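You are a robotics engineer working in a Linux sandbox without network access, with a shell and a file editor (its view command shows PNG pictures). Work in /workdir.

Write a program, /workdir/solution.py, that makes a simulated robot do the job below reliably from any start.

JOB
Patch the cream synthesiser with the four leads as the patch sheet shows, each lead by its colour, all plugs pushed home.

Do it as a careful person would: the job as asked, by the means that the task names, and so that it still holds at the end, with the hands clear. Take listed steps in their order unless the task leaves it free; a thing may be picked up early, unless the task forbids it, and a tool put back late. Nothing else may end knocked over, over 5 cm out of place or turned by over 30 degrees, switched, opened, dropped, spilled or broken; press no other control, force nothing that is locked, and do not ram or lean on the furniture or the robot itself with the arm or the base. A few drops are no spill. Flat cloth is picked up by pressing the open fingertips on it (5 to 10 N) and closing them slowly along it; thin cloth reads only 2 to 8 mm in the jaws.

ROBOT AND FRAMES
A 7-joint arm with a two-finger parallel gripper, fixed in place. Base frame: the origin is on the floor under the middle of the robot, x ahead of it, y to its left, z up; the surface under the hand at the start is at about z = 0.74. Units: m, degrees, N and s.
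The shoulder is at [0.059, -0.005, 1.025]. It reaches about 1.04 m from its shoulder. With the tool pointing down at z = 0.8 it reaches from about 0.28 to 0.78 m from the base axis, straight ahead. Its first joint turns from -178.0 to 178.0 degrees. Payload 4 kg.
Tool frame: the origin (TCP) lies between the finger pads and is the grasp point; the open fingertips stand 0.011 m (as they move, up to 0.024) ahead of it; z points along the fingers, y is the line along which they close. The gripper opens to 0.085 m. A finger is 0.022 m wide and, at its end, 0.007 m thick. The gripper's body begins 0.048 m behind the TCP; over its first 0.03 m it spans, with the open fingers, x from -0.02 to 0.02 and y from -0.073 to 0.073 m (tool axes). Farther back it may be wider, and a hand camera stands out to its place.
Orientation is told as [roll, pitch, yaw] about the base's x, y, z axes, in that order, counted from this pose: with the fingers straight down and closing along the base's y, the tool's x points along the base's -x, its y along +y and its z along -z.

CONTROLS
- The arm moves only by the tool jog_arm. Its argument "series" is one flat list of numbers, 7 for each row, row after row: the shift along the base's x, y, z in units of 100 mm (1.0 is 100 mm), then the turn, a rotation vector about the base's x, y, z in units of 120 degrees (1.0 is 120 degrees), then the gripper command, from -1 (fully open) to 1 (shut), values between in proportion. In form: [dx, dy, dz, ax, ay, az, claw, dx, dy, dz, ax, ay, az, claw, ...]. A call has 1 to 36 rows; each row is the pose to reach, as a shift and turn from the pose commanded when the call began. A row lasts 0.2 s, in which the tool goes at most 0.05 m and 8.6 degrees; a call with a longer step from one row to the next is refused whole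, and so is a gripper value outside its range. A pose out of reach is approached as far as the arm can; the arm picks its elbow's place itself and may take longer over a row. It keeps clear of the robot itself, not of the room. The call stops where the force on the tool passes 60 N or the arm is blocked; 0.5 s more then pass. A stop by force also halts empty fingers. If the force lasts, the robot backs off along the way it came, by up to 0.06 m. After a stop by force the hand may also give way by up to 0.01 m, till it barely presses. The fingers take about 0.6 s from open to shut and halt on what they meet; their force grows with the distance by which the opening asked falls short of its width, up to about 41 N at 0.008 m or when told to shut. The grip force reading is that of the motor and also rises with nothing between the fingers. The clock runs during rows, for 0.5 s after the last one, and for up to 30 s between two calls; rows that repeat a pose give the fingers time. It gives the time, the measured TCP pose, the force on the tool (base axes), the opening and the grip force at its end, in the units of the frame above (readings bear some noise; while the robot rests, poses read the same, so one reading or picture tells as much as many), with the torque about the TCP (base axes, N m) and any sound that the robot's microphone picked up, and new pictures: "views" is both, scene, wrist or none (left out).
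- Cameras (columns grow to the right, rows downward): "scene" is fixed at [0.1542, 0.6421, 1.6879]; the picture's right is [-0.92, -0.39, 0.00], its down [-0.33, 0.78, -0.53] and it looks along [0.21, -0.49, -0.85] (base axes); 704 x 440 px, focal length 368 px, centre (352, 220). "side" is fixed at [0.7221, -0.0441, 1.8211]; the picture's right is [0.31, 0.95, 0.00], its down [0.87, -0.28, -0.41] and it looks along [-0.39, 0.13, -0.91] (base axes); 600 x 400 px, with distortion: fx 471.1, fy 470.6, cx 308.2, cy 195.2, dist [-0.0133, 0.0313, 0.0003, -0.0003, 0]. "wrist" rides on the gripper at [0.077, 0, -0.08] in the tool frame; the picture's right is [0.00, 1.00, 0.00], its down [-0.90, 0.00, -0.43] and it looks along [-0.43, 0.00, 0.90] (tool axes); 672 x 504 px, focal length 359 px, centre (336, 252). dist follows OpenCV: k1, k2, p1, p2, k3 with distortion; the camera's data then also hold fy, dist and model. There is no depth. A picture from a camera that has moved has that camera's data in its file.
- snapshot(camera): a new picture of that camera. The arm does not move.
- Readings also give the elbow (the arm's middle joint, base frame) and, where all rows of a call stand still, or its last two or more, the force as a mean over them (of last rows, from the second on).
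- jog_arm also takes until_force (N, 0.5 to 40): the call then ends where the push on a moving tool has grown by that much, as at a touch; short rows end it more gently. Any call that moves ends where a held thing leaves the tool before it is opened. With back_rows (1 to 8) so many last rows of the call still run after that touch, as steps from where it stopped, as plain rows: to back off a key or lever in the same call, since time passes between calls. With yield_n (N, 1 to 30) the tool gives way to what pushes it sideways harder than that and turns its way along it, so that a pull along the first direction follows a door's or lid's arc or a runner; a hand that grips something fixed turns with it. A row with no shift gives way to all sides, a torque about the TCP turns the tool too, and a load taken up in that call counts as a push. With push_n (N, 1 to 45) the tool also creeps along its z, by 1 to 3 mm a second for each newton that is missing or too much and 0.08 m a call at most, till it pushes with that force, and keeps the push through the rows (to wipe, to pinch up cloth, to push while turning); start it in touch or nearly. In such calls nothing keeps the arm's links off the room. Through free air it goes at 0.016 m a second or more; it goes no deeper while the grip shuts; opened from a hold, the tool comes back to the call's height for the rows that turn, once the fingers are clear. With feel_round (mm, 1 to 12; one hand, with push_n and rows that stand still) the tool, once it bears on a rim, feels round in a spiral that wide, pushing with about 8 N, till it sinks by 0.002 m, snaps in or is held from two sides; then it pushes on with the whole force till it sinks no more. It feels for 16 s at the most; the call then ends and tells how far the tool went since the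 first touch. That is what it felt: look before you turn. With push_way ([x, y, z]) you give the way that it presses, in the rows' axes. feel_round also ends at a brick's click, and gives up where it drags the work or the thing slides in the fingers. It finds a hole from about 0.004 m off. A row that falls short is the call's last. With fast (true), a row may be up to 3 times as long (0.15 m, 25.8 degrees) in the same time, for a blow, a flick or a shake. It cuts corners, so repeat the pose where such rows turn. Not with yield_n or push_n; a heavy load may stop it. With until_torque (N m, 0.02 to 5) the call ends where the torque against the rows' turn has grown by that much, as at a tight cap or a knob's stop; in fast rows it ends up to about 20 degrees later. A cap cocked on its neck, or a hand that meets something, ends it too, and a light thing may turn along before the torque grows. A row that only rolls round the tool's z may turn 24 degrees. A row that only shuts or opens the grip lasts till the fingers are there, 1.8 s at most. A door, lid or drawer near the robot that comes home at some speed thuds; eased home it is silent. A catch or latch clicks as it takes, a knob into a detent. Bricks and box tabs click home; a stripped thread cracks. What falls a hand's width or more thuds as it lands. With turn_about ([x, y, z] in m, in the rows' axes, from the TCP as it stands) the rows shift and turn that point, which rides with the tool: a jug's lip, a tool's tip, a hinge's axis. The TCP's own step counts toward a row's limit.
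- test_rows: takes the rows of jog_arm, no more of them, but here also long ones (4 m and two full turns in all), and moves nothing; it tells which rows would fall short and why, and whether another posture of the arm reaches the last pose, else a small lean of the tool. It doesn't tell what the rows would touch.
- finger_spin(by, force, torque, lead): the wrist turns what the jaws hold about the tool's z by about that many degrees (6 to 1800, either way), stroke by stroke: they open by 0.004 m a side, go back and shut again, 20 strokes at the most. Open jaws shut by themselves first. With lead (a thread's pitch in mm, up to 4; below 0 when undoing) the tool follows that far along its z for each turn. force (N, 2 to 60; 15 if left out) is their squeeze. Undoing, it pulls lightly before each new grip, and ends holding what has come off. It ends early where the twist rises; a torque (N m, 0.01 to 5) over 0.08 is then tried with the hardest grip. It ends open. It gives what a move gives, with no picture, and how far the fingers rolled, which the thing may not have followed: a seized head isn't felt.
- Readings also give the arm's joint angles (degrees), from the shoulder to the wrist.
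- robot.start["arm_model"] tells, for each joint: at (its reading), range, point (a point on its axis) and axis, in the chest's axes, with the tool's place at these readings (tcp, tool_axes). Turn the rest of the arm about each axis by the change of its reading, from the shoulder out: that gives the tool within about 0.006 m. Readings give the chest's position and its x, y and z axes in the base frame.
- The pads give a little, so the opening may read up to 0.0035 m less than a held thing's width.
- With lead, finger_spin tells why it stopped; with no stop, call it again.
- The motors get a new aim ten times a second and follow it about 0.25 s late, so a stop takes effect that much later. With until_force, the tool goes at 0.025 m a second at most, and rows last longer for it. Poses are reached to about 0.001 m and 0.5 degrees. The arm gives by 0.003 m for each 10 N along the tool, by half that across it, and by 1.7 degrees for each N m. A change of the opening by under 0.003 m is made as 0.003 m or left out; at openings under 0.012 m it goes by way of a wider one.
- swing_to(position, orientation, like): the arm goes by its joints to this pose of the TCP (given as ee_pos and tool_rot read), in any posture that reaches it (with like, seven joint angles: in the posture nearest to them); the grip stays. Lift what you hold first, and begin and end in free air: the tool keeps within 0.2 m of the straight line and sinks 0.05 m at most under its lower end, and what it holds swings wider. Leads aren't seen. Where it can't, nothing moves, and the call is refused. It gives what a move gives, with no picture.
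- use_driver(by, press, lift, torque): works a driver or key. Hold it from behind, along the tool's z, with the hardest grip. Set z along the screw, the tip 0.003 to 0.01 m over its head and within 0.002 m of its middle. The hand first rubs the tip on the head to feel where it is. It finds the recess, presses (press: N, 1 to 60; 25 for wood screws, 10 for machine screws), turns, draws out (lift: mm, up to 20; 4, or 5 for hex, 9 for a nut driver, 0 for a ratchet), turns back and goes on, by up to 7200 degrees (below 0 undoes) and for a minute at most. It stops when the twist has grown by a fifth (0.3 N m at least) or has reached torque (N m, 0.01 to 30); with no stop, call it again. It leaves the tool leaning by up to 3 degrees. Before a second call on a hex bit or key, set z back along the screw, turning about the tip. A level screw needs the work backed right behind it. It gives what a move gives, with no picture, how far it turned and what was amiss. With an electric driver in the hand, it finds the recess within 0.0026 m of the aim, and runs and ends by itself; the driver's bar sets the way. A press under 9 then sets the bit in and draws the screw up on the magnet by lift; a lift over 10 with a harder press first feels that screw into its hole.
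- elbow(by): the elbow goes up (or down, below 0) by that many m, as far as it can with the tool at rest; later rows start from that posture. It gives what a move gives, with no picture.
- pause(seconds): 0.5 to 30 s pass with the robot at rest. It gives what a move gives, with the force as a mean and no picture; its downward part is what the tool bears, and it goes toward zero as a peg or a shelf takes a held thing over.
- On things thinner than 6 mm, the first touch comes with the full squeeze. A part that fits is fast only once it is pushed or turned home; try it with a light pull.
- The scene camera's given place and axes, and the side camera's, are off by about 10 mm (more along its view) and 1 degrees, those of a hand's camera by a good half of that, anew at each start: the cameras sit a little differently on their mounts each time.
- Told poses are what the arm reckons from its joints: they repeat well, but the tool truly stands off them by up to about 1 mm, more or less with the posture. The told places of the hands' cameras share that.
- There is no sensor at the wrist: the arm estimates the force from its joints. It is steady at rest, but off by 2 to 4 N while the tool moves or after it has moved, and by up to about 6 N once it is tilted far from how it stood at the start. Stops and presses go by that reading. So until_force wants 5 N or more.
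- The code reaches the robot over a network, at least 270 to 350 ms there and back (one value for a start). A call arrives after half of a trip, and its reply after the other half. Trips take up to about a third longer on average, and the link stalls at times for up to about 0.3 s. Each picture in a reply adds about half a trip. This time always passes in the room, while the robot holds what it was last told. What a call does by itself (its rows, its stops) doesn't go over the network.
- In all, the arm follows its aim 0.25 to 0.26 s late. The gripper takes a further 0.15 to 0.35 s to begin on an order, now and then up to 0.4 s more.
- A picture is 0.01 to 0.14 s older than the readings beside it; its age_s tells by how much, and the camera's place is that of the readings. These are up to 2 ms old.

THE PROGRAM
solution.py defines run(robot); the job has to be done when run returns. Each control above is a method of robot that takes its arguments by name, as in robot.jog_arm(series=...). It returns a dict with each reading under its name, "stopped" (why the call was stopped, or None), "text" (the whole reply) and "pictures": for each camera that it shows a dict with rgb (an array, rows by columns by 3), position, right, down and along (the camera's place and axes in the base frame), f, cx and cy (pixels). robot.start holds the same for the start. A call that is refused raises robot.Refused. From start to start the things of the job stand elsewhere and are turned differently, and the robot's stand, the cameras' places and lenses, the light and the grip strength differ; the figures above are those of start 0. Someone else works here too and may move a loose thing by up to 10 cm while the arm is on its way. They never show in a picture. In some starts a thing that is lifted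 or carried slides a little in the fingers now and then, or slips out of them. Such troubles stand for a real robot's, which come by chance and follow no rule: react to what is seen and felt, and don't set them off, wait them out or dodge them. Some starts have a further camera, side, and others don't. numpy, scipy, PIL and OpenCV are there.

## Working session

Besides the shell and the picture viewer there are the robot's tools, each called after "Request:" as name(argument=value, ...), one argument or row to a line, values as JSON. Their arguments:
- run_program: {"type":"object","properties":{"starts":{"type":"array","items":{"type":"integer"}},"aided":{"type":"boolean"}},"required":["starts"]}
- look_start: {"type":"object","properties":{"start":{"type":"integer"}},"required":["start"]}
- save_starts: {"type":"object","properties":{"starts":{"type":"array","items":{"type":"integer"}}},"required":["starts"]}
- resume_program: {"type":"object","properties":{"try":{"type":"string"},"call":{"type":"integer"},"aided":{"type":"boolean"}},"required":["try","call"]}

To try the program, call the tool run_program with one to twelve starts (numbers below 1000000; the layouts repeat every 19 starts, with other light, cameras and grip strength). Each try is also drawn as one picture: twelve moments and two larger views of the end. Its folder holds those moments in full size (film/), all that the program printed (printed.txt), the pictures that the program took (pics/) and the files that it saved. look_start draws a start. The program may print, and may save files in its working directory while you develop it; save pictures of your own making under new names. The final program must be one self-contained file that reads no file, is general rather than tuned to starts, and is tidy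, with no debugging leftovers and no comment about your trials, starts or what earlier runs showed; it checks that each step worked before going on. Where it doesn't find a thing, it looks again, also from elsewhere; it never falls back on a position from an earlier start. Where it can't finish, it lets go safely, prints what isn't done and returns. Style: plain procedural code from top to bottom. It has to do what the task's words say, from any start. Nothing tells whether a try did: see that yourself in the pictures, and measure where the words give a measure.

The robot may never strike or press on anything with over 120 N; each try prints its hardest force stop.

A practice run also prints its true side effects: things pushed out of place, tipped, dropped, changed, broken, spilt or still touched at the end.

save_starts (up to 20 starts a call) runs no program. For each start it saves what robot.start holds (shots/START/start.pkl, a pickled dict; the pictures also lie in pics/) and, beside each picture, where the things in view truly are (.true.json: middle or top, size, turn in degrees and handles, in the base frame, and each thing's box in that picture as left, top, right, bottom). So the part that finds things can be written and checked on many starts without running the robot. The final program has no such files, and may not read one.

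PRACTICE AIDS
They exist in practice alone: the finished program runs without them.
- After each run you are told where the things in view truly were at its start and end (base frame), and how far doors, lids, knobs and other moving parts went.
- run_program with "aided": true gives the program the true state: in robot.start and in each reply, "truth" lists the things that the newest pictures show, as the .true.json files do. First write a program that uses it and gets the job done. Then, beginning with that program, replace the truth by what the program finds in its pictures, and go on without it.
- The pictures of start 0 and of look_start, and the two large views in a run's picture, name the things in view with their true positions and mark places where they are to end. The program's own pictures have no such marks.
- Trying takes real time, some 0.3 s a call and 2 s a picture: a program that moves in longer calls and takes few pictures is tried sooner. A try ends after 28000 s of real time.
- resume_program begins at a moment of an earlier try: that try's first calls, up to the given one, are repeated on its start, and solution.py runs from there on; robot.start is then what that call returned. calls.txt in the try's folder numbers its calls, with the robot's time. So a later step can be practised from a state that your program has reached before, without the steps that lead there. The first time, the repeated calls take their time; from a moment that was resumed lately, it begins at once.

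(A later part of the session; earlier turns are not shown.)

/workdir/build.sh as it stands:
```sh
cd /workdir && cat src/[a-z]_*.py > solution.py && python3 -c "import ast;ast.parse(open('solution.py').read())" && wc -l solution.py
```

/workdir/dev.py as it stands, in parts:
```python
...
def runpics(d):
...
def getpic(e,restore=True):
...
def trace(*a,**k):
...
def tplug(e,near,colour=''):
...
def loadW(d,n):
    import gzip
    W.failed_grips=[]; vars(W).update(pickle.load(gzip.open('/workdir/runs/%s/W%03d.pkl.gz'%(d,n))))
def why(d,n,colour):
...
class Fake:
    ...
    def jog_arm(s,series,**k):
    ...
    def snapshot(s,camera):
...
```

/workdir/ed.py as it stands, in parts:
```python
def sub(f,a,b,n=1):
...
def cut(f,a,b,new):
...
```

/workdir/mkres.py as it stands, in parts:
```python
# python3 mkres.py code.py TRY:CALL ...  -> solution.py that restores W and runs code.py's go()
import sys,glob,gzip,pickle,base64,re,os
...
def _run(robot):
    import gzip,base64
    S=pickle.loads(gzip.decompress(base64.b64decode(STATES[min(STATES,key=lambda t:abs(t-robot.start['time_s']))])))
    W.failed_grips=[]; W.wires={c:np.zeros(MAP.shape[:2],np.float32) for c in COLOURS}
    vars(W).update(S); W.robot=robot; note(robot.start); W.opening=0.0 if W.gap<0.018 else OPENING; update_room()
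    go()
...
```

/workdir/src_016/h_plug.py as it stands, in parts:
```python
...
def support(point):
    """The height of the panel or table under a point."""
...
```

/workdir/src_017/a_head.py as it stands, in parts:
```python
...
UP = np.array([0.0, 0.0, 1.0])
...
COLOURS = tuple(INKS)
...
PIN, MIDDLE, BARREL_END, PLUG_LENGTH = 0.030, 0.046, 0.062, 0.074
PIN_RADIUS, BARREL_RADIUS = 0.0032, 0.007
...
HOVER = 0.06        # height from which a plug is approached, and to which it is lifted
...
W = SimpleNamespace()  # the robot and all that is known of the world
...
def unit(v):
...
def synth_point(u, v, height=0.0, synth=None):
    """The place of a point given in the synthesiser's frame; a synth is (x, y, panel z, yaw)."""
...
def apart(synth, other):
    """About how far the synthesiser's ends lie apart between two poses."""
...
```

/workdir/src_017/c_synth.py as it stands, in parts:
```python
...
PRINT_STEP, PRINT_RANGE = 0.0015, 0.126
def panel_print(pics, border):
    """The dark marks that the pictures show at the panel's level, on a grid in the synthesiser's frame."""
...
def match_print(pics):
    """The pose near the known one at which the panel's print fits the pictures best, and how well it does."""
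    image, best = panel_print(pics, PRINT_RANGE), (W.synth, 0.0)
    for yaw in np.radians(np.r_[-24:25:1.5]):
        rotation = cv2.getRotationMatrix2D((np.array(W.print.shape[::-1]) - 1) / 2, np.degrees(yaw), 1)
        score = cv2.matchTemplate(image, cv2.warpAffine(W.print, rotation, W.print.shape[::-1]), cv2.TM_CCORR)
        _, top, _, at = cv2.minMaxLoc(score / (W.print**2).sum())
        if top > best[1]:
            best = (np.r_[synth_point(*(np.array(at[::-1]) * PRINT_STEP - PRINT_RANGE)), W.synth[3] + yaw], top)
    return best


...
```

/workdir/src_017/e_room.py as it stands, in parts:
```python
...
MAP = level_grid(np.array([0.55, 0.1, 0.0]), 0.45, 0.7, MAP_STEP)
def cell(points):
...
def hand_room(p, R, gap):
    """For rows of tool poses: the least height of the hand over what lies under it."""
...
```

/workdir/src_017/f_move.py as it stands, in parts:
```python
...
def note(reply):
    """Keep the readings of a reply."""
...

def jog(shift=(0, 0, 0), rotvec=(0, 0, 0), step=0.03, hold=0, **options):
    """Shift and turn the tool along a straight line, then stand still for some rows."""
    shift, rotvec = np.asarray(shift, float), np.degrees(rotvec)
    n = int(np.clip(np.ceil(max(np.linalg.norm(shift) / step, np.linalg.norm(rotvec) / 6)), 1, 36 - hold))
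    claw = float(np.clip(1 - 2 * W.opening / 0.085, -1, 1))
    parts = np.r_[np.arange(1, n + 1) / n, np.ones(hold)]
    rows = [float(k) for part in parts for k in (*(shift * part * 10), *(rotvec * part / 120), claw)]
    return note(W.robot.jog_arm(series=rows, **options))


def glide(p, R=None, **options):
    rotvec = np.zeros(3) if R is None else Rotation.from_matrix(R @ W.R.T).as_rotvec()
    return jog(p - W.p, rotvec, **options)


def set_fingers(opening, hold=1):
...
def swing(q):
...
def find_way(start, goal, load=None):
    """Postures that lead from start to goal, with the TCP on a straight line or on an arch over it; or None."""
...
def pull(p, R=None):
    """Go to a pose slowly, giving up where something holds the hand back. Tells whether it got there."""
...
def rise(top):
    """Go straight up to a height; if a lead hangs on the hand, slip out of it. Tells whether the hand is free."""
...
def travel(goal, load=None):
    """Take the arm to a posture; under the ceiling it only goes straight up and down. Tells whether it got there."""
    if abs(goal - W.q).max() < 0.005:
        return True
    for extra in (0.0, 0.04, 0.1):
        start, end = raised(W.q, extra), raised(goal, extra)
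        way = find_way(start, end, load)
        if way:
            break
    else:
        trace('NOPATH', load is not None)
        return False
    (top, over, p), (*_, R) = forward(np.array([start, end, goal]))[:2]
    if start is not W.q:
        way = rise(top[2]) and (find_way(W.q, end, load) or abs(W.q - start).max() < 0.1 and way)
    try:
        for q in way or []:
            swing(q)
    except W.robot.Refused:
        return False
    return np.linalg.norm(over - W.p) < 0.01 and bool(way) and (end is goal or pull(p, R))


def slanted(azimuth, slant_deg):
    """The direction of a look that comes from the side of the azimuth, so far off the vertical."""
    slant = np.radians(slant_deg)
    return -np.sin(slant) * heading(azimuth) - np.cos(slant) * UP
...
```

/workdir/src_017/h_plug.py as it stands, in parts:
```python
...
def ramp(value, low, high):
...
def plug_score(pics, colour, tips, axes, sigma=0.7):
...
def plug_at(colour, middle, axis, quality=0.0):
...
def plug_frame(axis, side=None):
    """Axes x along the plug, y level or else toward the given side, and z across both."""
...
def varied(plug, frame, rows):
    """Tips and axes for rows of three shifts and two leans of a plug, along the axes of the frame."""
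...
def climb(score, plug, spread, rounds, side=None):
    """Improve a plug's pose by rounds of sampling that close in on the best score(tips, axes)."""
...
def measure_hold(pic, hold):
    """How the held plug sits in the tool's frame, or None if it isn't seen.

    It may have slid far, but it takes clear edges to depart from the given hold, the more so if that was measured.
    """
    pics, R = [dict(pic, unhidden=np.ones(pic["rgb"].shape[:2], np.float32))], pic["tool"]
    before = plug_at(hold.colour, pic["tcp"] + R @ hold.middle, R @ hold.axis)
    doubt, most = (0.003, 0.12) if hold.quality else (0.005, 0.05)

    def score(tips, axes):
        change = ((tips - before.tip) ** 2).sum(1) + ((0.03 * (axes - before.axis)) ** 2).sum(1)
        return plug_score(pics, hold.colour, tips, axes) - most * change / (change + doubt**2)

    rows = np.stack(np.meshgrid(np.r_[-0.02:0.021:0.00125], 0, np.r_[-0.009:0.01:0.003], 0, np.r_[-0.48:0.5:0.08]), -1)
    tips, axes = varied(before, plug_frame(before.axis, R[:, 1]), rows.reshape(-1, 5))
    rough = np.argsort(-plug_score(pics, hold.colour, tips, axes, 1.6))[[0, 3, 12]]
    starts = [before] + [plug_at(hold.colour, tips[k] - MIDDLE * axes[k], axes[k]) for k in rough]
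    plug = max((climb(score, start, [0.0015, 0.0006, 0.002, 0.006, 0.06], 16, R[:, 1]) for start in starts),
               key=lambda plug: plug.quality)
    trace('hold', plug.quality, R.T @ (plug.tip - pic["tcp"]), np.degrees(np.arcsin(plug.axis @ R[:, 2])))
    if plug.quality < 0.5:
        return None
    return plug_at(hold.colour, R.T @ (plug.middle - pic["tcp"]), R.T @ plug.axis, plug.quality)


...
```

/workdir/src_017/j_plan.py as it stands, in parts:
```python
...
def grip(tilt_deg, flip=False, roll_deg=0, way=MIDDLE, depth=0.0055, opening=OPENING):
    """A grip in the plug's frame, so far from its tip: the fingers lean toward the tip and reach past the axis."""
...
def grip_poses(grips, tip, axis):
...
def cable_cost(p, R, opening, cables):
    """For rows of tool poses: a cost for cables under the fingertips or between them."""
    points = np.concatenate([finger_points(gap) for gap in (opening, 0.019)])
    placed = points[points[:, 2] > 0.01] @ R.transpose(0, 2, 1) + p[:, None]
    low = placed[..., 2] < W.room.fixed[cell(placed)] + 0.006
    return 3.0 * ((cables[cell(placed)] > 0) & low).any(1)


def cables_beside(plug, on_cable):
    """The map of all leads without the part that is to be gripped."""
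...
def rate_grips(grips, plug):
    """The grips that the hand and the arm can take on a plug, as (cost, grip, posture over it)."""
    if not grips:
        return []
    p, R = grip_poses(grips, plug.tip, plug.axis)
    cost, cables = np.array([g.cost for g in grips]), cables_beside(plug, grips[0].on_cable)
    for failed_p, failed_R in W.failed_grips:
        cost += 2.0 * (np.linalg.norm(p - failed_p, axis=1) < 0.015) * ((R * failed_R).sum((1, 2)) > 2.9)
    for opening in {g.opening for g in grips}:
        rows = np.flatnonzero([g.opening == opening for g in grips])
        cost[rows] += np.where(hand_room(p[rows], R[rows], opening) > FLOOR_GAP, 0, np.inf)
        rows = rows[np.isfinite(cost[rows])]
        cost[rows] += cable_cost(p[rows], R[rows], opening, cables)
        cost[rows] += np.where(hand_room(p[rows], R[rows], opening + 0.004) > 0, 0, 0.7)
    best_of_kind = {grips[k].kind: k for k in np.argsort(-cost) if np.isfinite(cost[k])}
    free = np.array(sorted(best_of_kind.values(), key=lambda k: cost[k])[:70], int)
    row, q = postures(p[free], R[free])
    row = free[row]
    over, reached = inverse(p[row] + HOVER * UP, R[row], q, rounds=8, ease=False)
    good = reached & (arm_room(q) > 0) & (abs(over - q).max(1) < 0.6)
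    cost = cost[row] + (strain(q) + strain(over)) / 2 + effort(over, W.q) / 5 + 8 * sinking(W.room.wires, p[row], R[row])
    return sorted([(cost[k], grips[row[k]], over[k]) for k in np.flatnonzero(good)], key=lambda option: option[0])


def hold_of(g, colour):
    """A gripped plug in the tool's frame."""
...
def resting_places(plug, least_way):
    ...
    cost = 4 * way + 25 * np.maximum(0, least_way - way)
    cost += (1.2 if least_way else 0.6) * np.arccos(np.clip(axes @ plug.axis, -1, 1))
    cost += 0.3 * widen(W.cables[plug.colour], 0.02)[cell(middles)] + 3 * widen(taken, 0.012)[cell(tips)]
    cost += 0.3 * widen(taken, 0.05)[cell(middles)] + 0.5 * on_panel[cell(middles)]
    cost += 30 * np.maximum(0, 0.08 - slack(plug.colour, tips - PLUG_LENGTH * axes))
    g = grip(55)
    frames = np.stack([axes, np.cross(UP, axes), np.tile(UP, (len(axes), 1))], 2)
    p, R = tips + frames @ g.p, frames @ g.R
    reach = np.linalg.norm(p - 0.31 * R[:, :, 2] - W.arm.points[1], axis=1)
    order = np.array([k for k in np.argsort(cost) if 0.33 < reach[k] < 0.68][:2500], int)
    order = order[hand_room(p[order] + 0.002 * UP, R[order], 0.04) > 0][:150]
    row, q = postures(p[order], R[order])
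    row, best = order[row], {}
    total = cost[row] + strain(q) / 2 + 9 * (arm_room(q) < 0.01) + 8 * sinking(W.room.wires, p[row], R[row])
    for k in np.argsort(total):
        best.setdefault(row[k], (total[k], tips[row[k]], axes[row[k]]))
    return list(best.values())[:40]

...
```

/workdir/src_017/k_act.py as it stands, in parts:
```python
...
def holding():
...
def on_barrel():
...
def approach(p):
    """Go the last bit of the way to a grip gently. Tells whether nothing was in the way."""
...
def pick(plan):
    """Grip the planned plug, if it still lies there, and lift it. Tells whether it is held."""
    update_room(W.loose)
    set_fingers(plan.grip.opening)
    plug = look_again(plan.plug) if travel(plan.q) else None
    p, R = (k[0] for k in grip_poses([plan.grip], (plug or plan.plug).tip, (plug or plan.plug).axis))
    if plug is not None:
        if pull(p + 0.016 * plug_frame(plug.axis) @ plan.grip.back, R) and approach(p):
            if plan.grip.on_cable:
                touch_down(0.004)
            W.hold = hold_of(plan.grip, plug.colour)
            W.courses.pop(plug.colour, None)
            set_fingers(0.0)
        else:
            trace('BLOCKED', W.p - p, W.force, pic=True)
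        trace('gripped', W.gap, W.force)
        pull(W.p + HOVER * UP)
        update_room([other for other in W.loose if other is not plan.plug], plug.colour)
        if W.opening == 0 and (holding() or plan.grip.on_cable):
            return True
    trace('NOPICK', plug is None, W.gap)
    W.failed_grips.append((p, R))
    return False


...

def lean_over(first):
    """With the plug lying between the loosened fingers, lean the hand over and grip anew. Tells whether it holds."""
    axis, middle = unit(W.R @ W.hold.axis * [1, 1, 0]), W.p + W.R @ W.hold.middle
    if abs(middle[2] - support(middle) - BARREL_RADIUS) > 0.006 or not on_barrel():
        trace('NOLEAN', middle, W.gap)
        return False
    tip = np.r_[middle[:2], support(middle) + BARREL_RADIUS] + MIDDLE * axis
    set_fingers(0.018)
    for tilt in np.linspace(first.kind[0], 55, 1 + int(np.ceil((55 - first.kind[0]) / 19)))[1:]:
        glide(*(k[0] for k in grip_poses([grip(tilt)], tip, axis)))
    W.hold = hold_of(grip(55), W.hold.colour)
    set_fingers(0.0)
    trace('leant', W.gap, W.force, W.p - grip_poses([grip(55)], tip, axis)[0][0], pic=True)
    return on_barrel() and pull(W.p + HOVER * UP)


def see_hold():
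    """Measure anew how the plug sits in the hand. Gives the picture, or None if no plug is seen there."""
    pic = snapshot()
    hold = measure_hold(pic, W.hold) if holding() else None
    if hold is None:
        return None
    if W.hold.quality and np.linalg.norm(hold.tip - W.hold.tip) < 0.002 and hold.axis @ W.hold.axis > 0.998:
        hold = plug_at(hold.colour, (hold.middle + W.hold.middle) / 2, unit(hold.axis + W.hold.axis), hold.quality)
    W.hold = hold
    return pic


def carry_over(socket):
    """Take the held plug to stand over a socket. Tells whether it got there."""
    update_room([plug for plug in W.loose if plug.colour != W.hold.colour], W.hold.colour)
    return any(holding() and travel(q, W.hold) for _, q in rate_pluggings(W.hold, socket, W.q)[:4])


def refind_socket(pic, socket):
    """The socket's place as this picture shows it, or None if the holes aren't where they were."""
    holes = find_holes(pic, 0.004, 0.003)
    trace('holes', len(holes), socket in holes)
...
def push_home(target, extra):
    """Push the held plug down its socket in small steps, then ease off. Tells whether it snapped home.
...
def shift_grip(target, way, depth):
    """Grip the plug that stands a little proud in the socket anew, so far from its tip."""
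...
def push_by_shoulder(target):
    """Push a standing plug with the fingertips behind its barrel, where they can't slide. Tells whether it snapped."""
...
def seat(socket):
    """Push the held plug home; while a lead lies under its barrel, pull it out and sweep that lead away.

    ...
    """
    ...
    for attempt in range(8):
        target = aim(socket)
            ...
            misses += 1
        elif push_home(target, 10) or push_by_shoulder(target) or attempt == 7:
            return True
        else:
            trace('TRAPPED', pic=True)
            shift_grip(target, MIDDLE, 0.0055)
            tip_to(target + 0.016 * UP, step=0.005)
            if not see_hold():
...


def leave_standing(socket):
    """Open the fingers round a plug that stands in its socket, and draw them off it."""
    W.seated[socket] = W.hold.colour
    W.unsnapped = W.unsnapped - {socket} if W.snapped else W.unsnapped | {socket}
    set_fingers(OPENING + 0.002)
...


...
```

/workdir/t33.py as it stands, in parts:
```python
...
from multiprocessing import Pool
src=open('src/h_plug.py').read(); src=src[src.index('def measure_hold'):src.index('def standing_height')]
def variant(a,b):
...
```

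View /workdir/v/a.png

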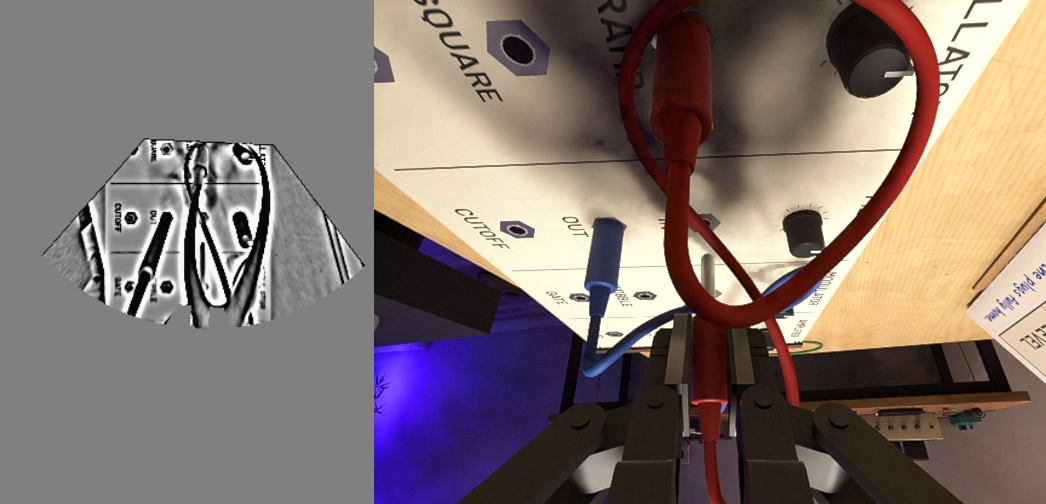

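```bash
cd /workdir; cat > e30.py <<'E'
from ed import *
# rows
cut('src/f_move.py','def jog(','def glide(','''def send(shifts, rotvecs, **options):
    """Move the tool through rows of shifts and turns, with the fingers at their set opening."""
    claw = np.clip(1 - 2 * W.opening / 0.085, -1, 1)
    rows = np.c_[10 * shifts, np.degrees(rotvecs) / 120, np.full(len(shifts), claw)]
    return note(W.robot.jog_arm(series=rows.ravel().tolist(), **options))


def jog(shift=(0, 0, 0), rotvec=(0, 0, 0), step=0.03, hold=0, **options):
    """Shift and turn the tool along a straight line, then stand still for some rows."""
    n = int(np.clip(np.ceil(max(np.linalg.norm(shift) / step, np.linalg.norm(rotvec) / 0.105)), 1, 36 - hold))
    parts = np.r_[np.arange(1, n + 1) / n, np.ones(hold)][:, None]
    return send(parts * shift, parts * rotvec, **options)


''')
sub('src/f_move.py','''    if start is not W.q:
        way = rise(top[2]) and (find_way(W.q, end, load) or abs(W.q - start).max() < 0.1 and way)
    try:
        for q in way or []:
            swing(q)
    except W.robot.Refused:
        return False
    return np.linalg.norm(over - W.p) < 0.01 and bool(way) and (end is goal or pull(p, R))''','''    if start is not W.q:
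        if not rise(top[2]):
            return False
        way = find_way(W.q, end, load) or (way if abs(W.q - start).max() < 0.1 else None)
    if way is None:
        trace('NOPATH2', load is not None)
        return False
    try:
        for q in way:
            swing(q)
    except W.robot.Refused:
        return False
    return np.linalg.norm(over - W.p) < 0.01 and (end is goal or pull(p, R))''')
# print
sub('src/c_synth.py','''    """The pose near the known one at which the panel's print fits the pictures best, and how well it does."""''','''    """The pose near the known one at which the panel's print fits the pictures best, and how well it does.

    The print repeats from column to column, so the known pose is favoured over those that fit about as well.
    """''')
sub('src/c_synth.py','''    image, best = panel_print(pics, PRINT_RANGE), (W.synth, 0.0)''','''    image, options = panel_print(pics, PRINT_RANGE), []''')
sub('src/c_synth.py','''        _, top, _, at = cv2.minMaxLoc(score / (W.print**2).sum())
        if top > best[1]:
            best = (np.r_[synth_point(*(np.array(at[::-1]) * PRINT_STEP - PRINT_RANGE)), W.synth[3] + yaw], top)
    return best
''','''        for margin in (0, len(score) // 2 - 3):
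            _, top, _, at = cv2.minMaxLoc(score[margin:len(score) - margin, margin:len(score) - margin])
            place = synth_point(*((np.array(at[::-1]) + margin) * PRINT_STEP - PRINT_RANGE))
            options.append((np.r_[place, W.synth[3] + yaw], top / (W.print**2).sum()))
    return max(options, key=lambda option: option[1] * (1.4 if apart(option[0], W.synth) < 0.007 else 1))
''')
# hold
sub('src/h_plug.py','''    It may have slid far, but it takes clear edges to depart from the given hold, the more so if that was measured.''','''    It may have slid far, but it takes clear edges to depart from the given hold.''')
sub('src/h_plug.py','''    doubt, most = (0.003, 0.12) if hold.quality else (0.005, 0.05)
''','''    doubt = 0.003 if hold.quality else 0.005
''')
sub('src/h_plug.py','- most * change','- 0.055 * change')
sub('src/h_plug.py','''    if plug.quality < 0.5:
        return None
    return plug_at(hold.colour, R.T @ (plug.middle - pic["tcp"]), R.T @ plug.axis, plug.quality)
''','''    hold = plug_at(hold.colour, R.T @ (plug.middle - pic["tcp"]), R.T @ plug.axis, plug.quality)
    barrel = hold.tip - np.c_[np.r_[PIN + 0.003:BARREL_END:0.002]] * hold.axis
    between_pads = ((abs(barrel[:, 0]) < 0.01) & (barrel[:, 2] < 0.024)).any()
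    return hold if hold.quality > 0.53 and between_pads else None


def find_slid(pic, plug):
    """A plug that lies between the loosened fingers, where it may have slid far along them; or None."""
    rows = np.stack(np.meshgrid(np.r_[-0.06:0.03:0.00125], [-0.003, 0, 0.003], 0, np.r_[-0.2:0.21:0.05], 0), -1)
    tips, axes = varied(plug, plug_frame(plug.axis), rows.reshape(-1, 5))
    k = np.argmax(plug_score([pic], plug.colour, tips, axes, 1.6))
    plug = climb(lambda *poses: plug_score([pic], plug.colour, *poses),
                 plug_at(plug.colour, tips[k] - MIDDLE * axes[k], axes[k]), [0.0015, 0.001, 0.0003, 0.03, 0.01], 8)
    return plug if plug.quality > 0.4 else None
''')
# plan
sub('src/j_plan.py','''    low = placed[..., 2] < W.room.fixed[cell(placed)] + 0.006
    return 3.0 * ((cables[cell(placed)] > 0) & low).any(1)
''','''    low = ramp(W.room.fixed[cell(placed)] - placed[..., 2], -0.011, -0.007)
    return 3.0 * (low * (cables[cell(placed)] > 0)).max(1)


def retry_cost(p, R):
    """For rows of tool poses: a cost for being near grips that were tried in vain."""
    return sum(2.0 * (np.linalg.norm(p - at, axis=1) < 0.02) * ((R * axes).sum((1, 2)) > 2.9) for at, axes in W.tried)
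''')
sub('src/j_plan.py','''    cost, cables = np.array([g.cost for g in grips]), cables_beside(plug, grips[0].on_cable)
    for failed_p, failed_R in W.failed_grips:
        cost += 2.0 * (np.linalg.norm(p - failed_p, axis=1) < 0.015) * ((R * failed_R).sum((1, 2)) > 2.9)
''','''    cost, cables = np.array([g.cost for g in grips]) + retry_cost(p, R), cables_beside(plug, grips[0].on_cable)
''')
sub('src/j_plan.py','''    reach = np.linalg.norm(p - 0.31 * R[:, :, 2] - W.arm.points[1], axis=1)
''','''    reach, cost = np.linalg.norm(p - 0.31 * R[:, :, 2] - W.arm.points[1], axis=1), cost + retry_cost(p, R)
''')
# act
sub('src/k_act.py','''    if plug is not None:
        if pull(p + 0.016''','''    W.tried.append((p, R))
    if plug is not None:
        if pull(p + 0.016''')
sub('src/k_act.py','''    W.failed_grips.append((p, R))
''','')
cut('src/k_act.py','def lean_over(','def see_hold(','''def lean_over(first):
    """With the plug lying between the loosened fingers, lean the hand over and grip anew. Tells whether it holds."""
    axis, middle = unit(W.R @ W.hold.axis * [1, 1, 0]), W.p + W.R @ W.hold.middle
    plug = plug_at(W.hold.colour, np.r_[middle[:2], support(middle) + BARREL_RADIUS], axis)
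    tilts = np.linspace(first.kind[0], 55, 2 + (55 - first.kind[0]) // 6)
    p, R = grip_poses([grip(tilt, depth=0.0035) for tilt in tilts], plug.tip, axis)
    W.tried.append((p[-1], R[-1]))
    if abs(middle[2] - plug.middle[2]) > 0.006 or not on_barrel():
        trace('NOLEAN', middle, W.gap)
        return False
    set_fingers(0.018)
    glide(p[0], R[0], step=0.005, until_force=8)
    if send(p[1:] - W.p, Rotation.from_matrix(R[1:] @ W.R.T).as_rotvec(), until_force=12)["stopped"]:
        trace('LEANSTOP', W.force, W.p - p[-1], pic=True)
        return False
    g = grip(55, way=0.044)
    for _ in range(3):
        plug = find_slid(snapshot(), plug)
        if plug is None:
            trace('NOSLID')
            return False
        plug = plug_at(plug.colour, np.r_[plug.middle[:2], support(middle) + BARREL_RADIUS], axis)
        p, R = grip_poses([g], plug.tip, axis)
        way = np.linalg.norm(p[0] - W.p)
        trace('slid', (p[0] - W.p) @ plug_frame(axis))
        if hand_room(p, R, 0.018)[0] < 0 or not approach(p[0]):
            trace('NOFOLLOW', W.force, pic=True)
            return False
        if way < 0.007:
            break
    W.hold = hold_of(g, plug.colour)
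    set_fingers(0.0)
    trace('leant', W.gap, W.force, W.p - p[0])
    return on_barrel() and pull(W.p + HOVER * UP)


''')
sub('src/k_act.py','''        elif push_home(target, 10) or push_by_shoulder(target) or attempt == 7:
            return True
        else:
            trace('TRAPPED', pic=True)
            shift_grip(target, MIDDLE, 0.0055)
            tip_to''','''        elif push_home(target, 10) or push_by_shoulder(target):
            return True
        else:
            trace('TRAPPED', pic=True)
            shift_grip(target, MIDDLE, 0.0055)
            if attempt == 7 or not holding():
                return holding()
            tip_to''')
sub('src/k_act.py','''    W.seated[socket] = W.hold.colour
    W.unsnapped = W''','''    W.seated[socket], W.tried = W.hold.colour, []
    W.unsnapped = W''')
sub('src/l_main.py','W.failed_grips','W.tried')
sub('dev.py','W.failed_grips=[]','W.tried=[]')
sub('mkres.py',"W.failed_grips=[]; W.wires={c:np.zeros(MAP.shape[:2],np.float32) for c in COLOURS}","W.tried=[]; W.snapped=False")
E
python3 e30.py; sh build.sh; cat > t37.py <<'E'
from dev import *
for s in (16,8,5,15):
    d='runs/017_start%d'%s; P=runpics(d)
    for n in [int(l.split()[0]) for l in open(d+'/trace.txt') if ' leant ' in l]:
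        e=P[n]; pic=getpic(e); R=e['tool']; h=W.hold; ax=unit(R@h.axis*[1,1,0]); mid=e['tcp']+R@h.middle
        t=tplug(e,mid,h.colour); fr=plug_frame(ax)
        pl=plug_at(h.colour,np.r_[mid[:2],W.table+BARREL_RADIUS],ax); f=find_slid(pic,pl)
        print(s,n,round(e['gap'],4),'true',((np.array(t['centre'])-0.009*ax-pl.middle)@fr*1000).round(1)[:2],'found',None if f is None else (((f.middle-pl.middle)@fr*1000).round(1)[:2],round(float(f.quality),2)))
E
python3 t37.py
```

```text
1834 solution.pyTraceback (most recent call last):
  File "/workdir/e30.py", line 3, in <module>
    cut('src/f_move.py','def jog(','def glide(','''def send(shifts, rotvecs, **options):
    ~~~^^^^^^^^^^^^^^^^^^^^^^^^^^^^^^^^^^^^^^^^^^^^^^^^^^^^^^^^^^^^^^^^^^^^^^^^^^^^^^^^^
        """Move the tool through rows of shifts and turns, with the fingers at their set opening."""
        ^^^^^^^^^^^^^^^^^^^^^^^^^^^^^^^^^^^^^^^^^^^^^^^^^^^^^^^^^^^^^^^^^^^^^^^^^^^^^^^^^^^^^^^^^^^^
    ...<11 lines>...
    
    
    ''')
    ^^^^
  File "/workdir/ed.py", line 4, in cut
    f='/workdir/src/'+f; s=open(f).read(); i=s.index(a); j=s.index(b,i) if b else len(s); open(f,'w').write(s[:i]+new+s[j:])
                           ~~~~^^^
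FileNotFoundError: [Errno 2] No such file or directory: '/workdir/src/src/f_move.py'
Traceback (most recent call last):
  File "/workdir/t37.py", line 7, in <module>
    pl=plug_at(h.colour,np.r_[mid[:2],W.table+BARREL_RADIUS],ax); f=find_slid(pic,pl)
                                                                    ^^^^^^^^^
NameError: name 'find_slid' is not defined
```

```bash
cd /workdir; sed -i "s#'src/#'#g; s#'dev.py'#'../dev.py'#; s#'mkres.py'#'../mkres.py'#" e30.py; python3 e30.py; sh build.sh; python3 t37.py
```

```text
1883 solution.py
16 101 0.014 true [-26.5  -1.3] found (array([-27.1,  -1.1]), 0.79)
16 164 0.0064 true [-40.7  -1.6] found None
16 244 0.0145 true [5.4 4. ] found (array([5.9, 1.9]), 0.86)
16 283 0.014 true [-1.5  0.2] found (array([-0.4, -0.2]), 0.89)
16 434 0.014 true [-8.9  0.3] found (array([-8.1, -0.1]), 0.87)
16 654 0.0064 true [-34.2  -1. ] found (array([-33.7,   5.1]), 0.5)
16 689 0.0136 true [-25.7  -1.5] found (array([-25.5,  -0.5]), 0.84)
16 735 0.014 true [-26.2  -1.9] found (array([-26.3,  -0.8]), 0.84)
16 779 0.014 true [-27.8  -1.3] found (array([-28.1,  -0.7]), 0.82)
16 827 0.0064 true [-34.7  -0.9] found (array([-33.7,   5.1]), 0.51)
16 874 0.014 true [-29.   -2.4] found (array([-28.8,  -2.2]), 0.83)
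8 107 0.0137 true [2.5 0.1] found (array([3.3, 0.6]), 0.88)
8 160 0.0065 true [-39.   -0.2] found None
8 195 0.0 true [-60.2 -11. ] found None
8 235 0.0141 true [-15.4   0.6] found (array([-15.3,   0.6]), 0.91)
8 374 0.0141 true [ 1.7 -0.5] found (array([ 1.1, -0.7]), 0.9)
8 439 0.0141 true [-3.2  0. ] found (array([-3.5, -0.4]), 0.85)
8 490 0.0144 true [ 7.7 -3.4] found (array([ 7.7, -1.4]), 0.89)
5 220 0.014 true [-8.2 -0.4] found (array([-6.3,  0.1]), 0.66)
5 275 0.014 true [7.7 1.6] found (array([6.6, 0.7]), 0.88)
5 328 0.0137 true [-8.5  0.5] found (array([-9.6,  0.7]), 0.7)
15 149 0.014 true [-11.8   0.2] found (array([-11.2,  -0.6]), 0.84)
15 247 0.014 true [ 2.9 -0.4] found (array([ 4.8, -0.8]), 0.92)
15 298 0.0137 true [-9.1 -0.1] found (array([-8.1, -0.7]), 0.84)
15 406 0.0137 true [0.5 0.9] found (array([ 0.3, -0.2]), 0.89)
15 454 0.014 true [-0.5 -0.1] found (array([ 0.3, -0.9]), 0.86)
```

```bash
cd /workdir; cp -r src src_018; timeout 500 python3 t26.py 2>&1 | tail -5
```

```text
Traceback (most recent call last):
  File "/workdir/t26.py", line 7, in <module>
    for i in range(int(sys.argv[1]),19,2):
                       ~~~~~~~~^^^
IndexError: list index out of range
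```

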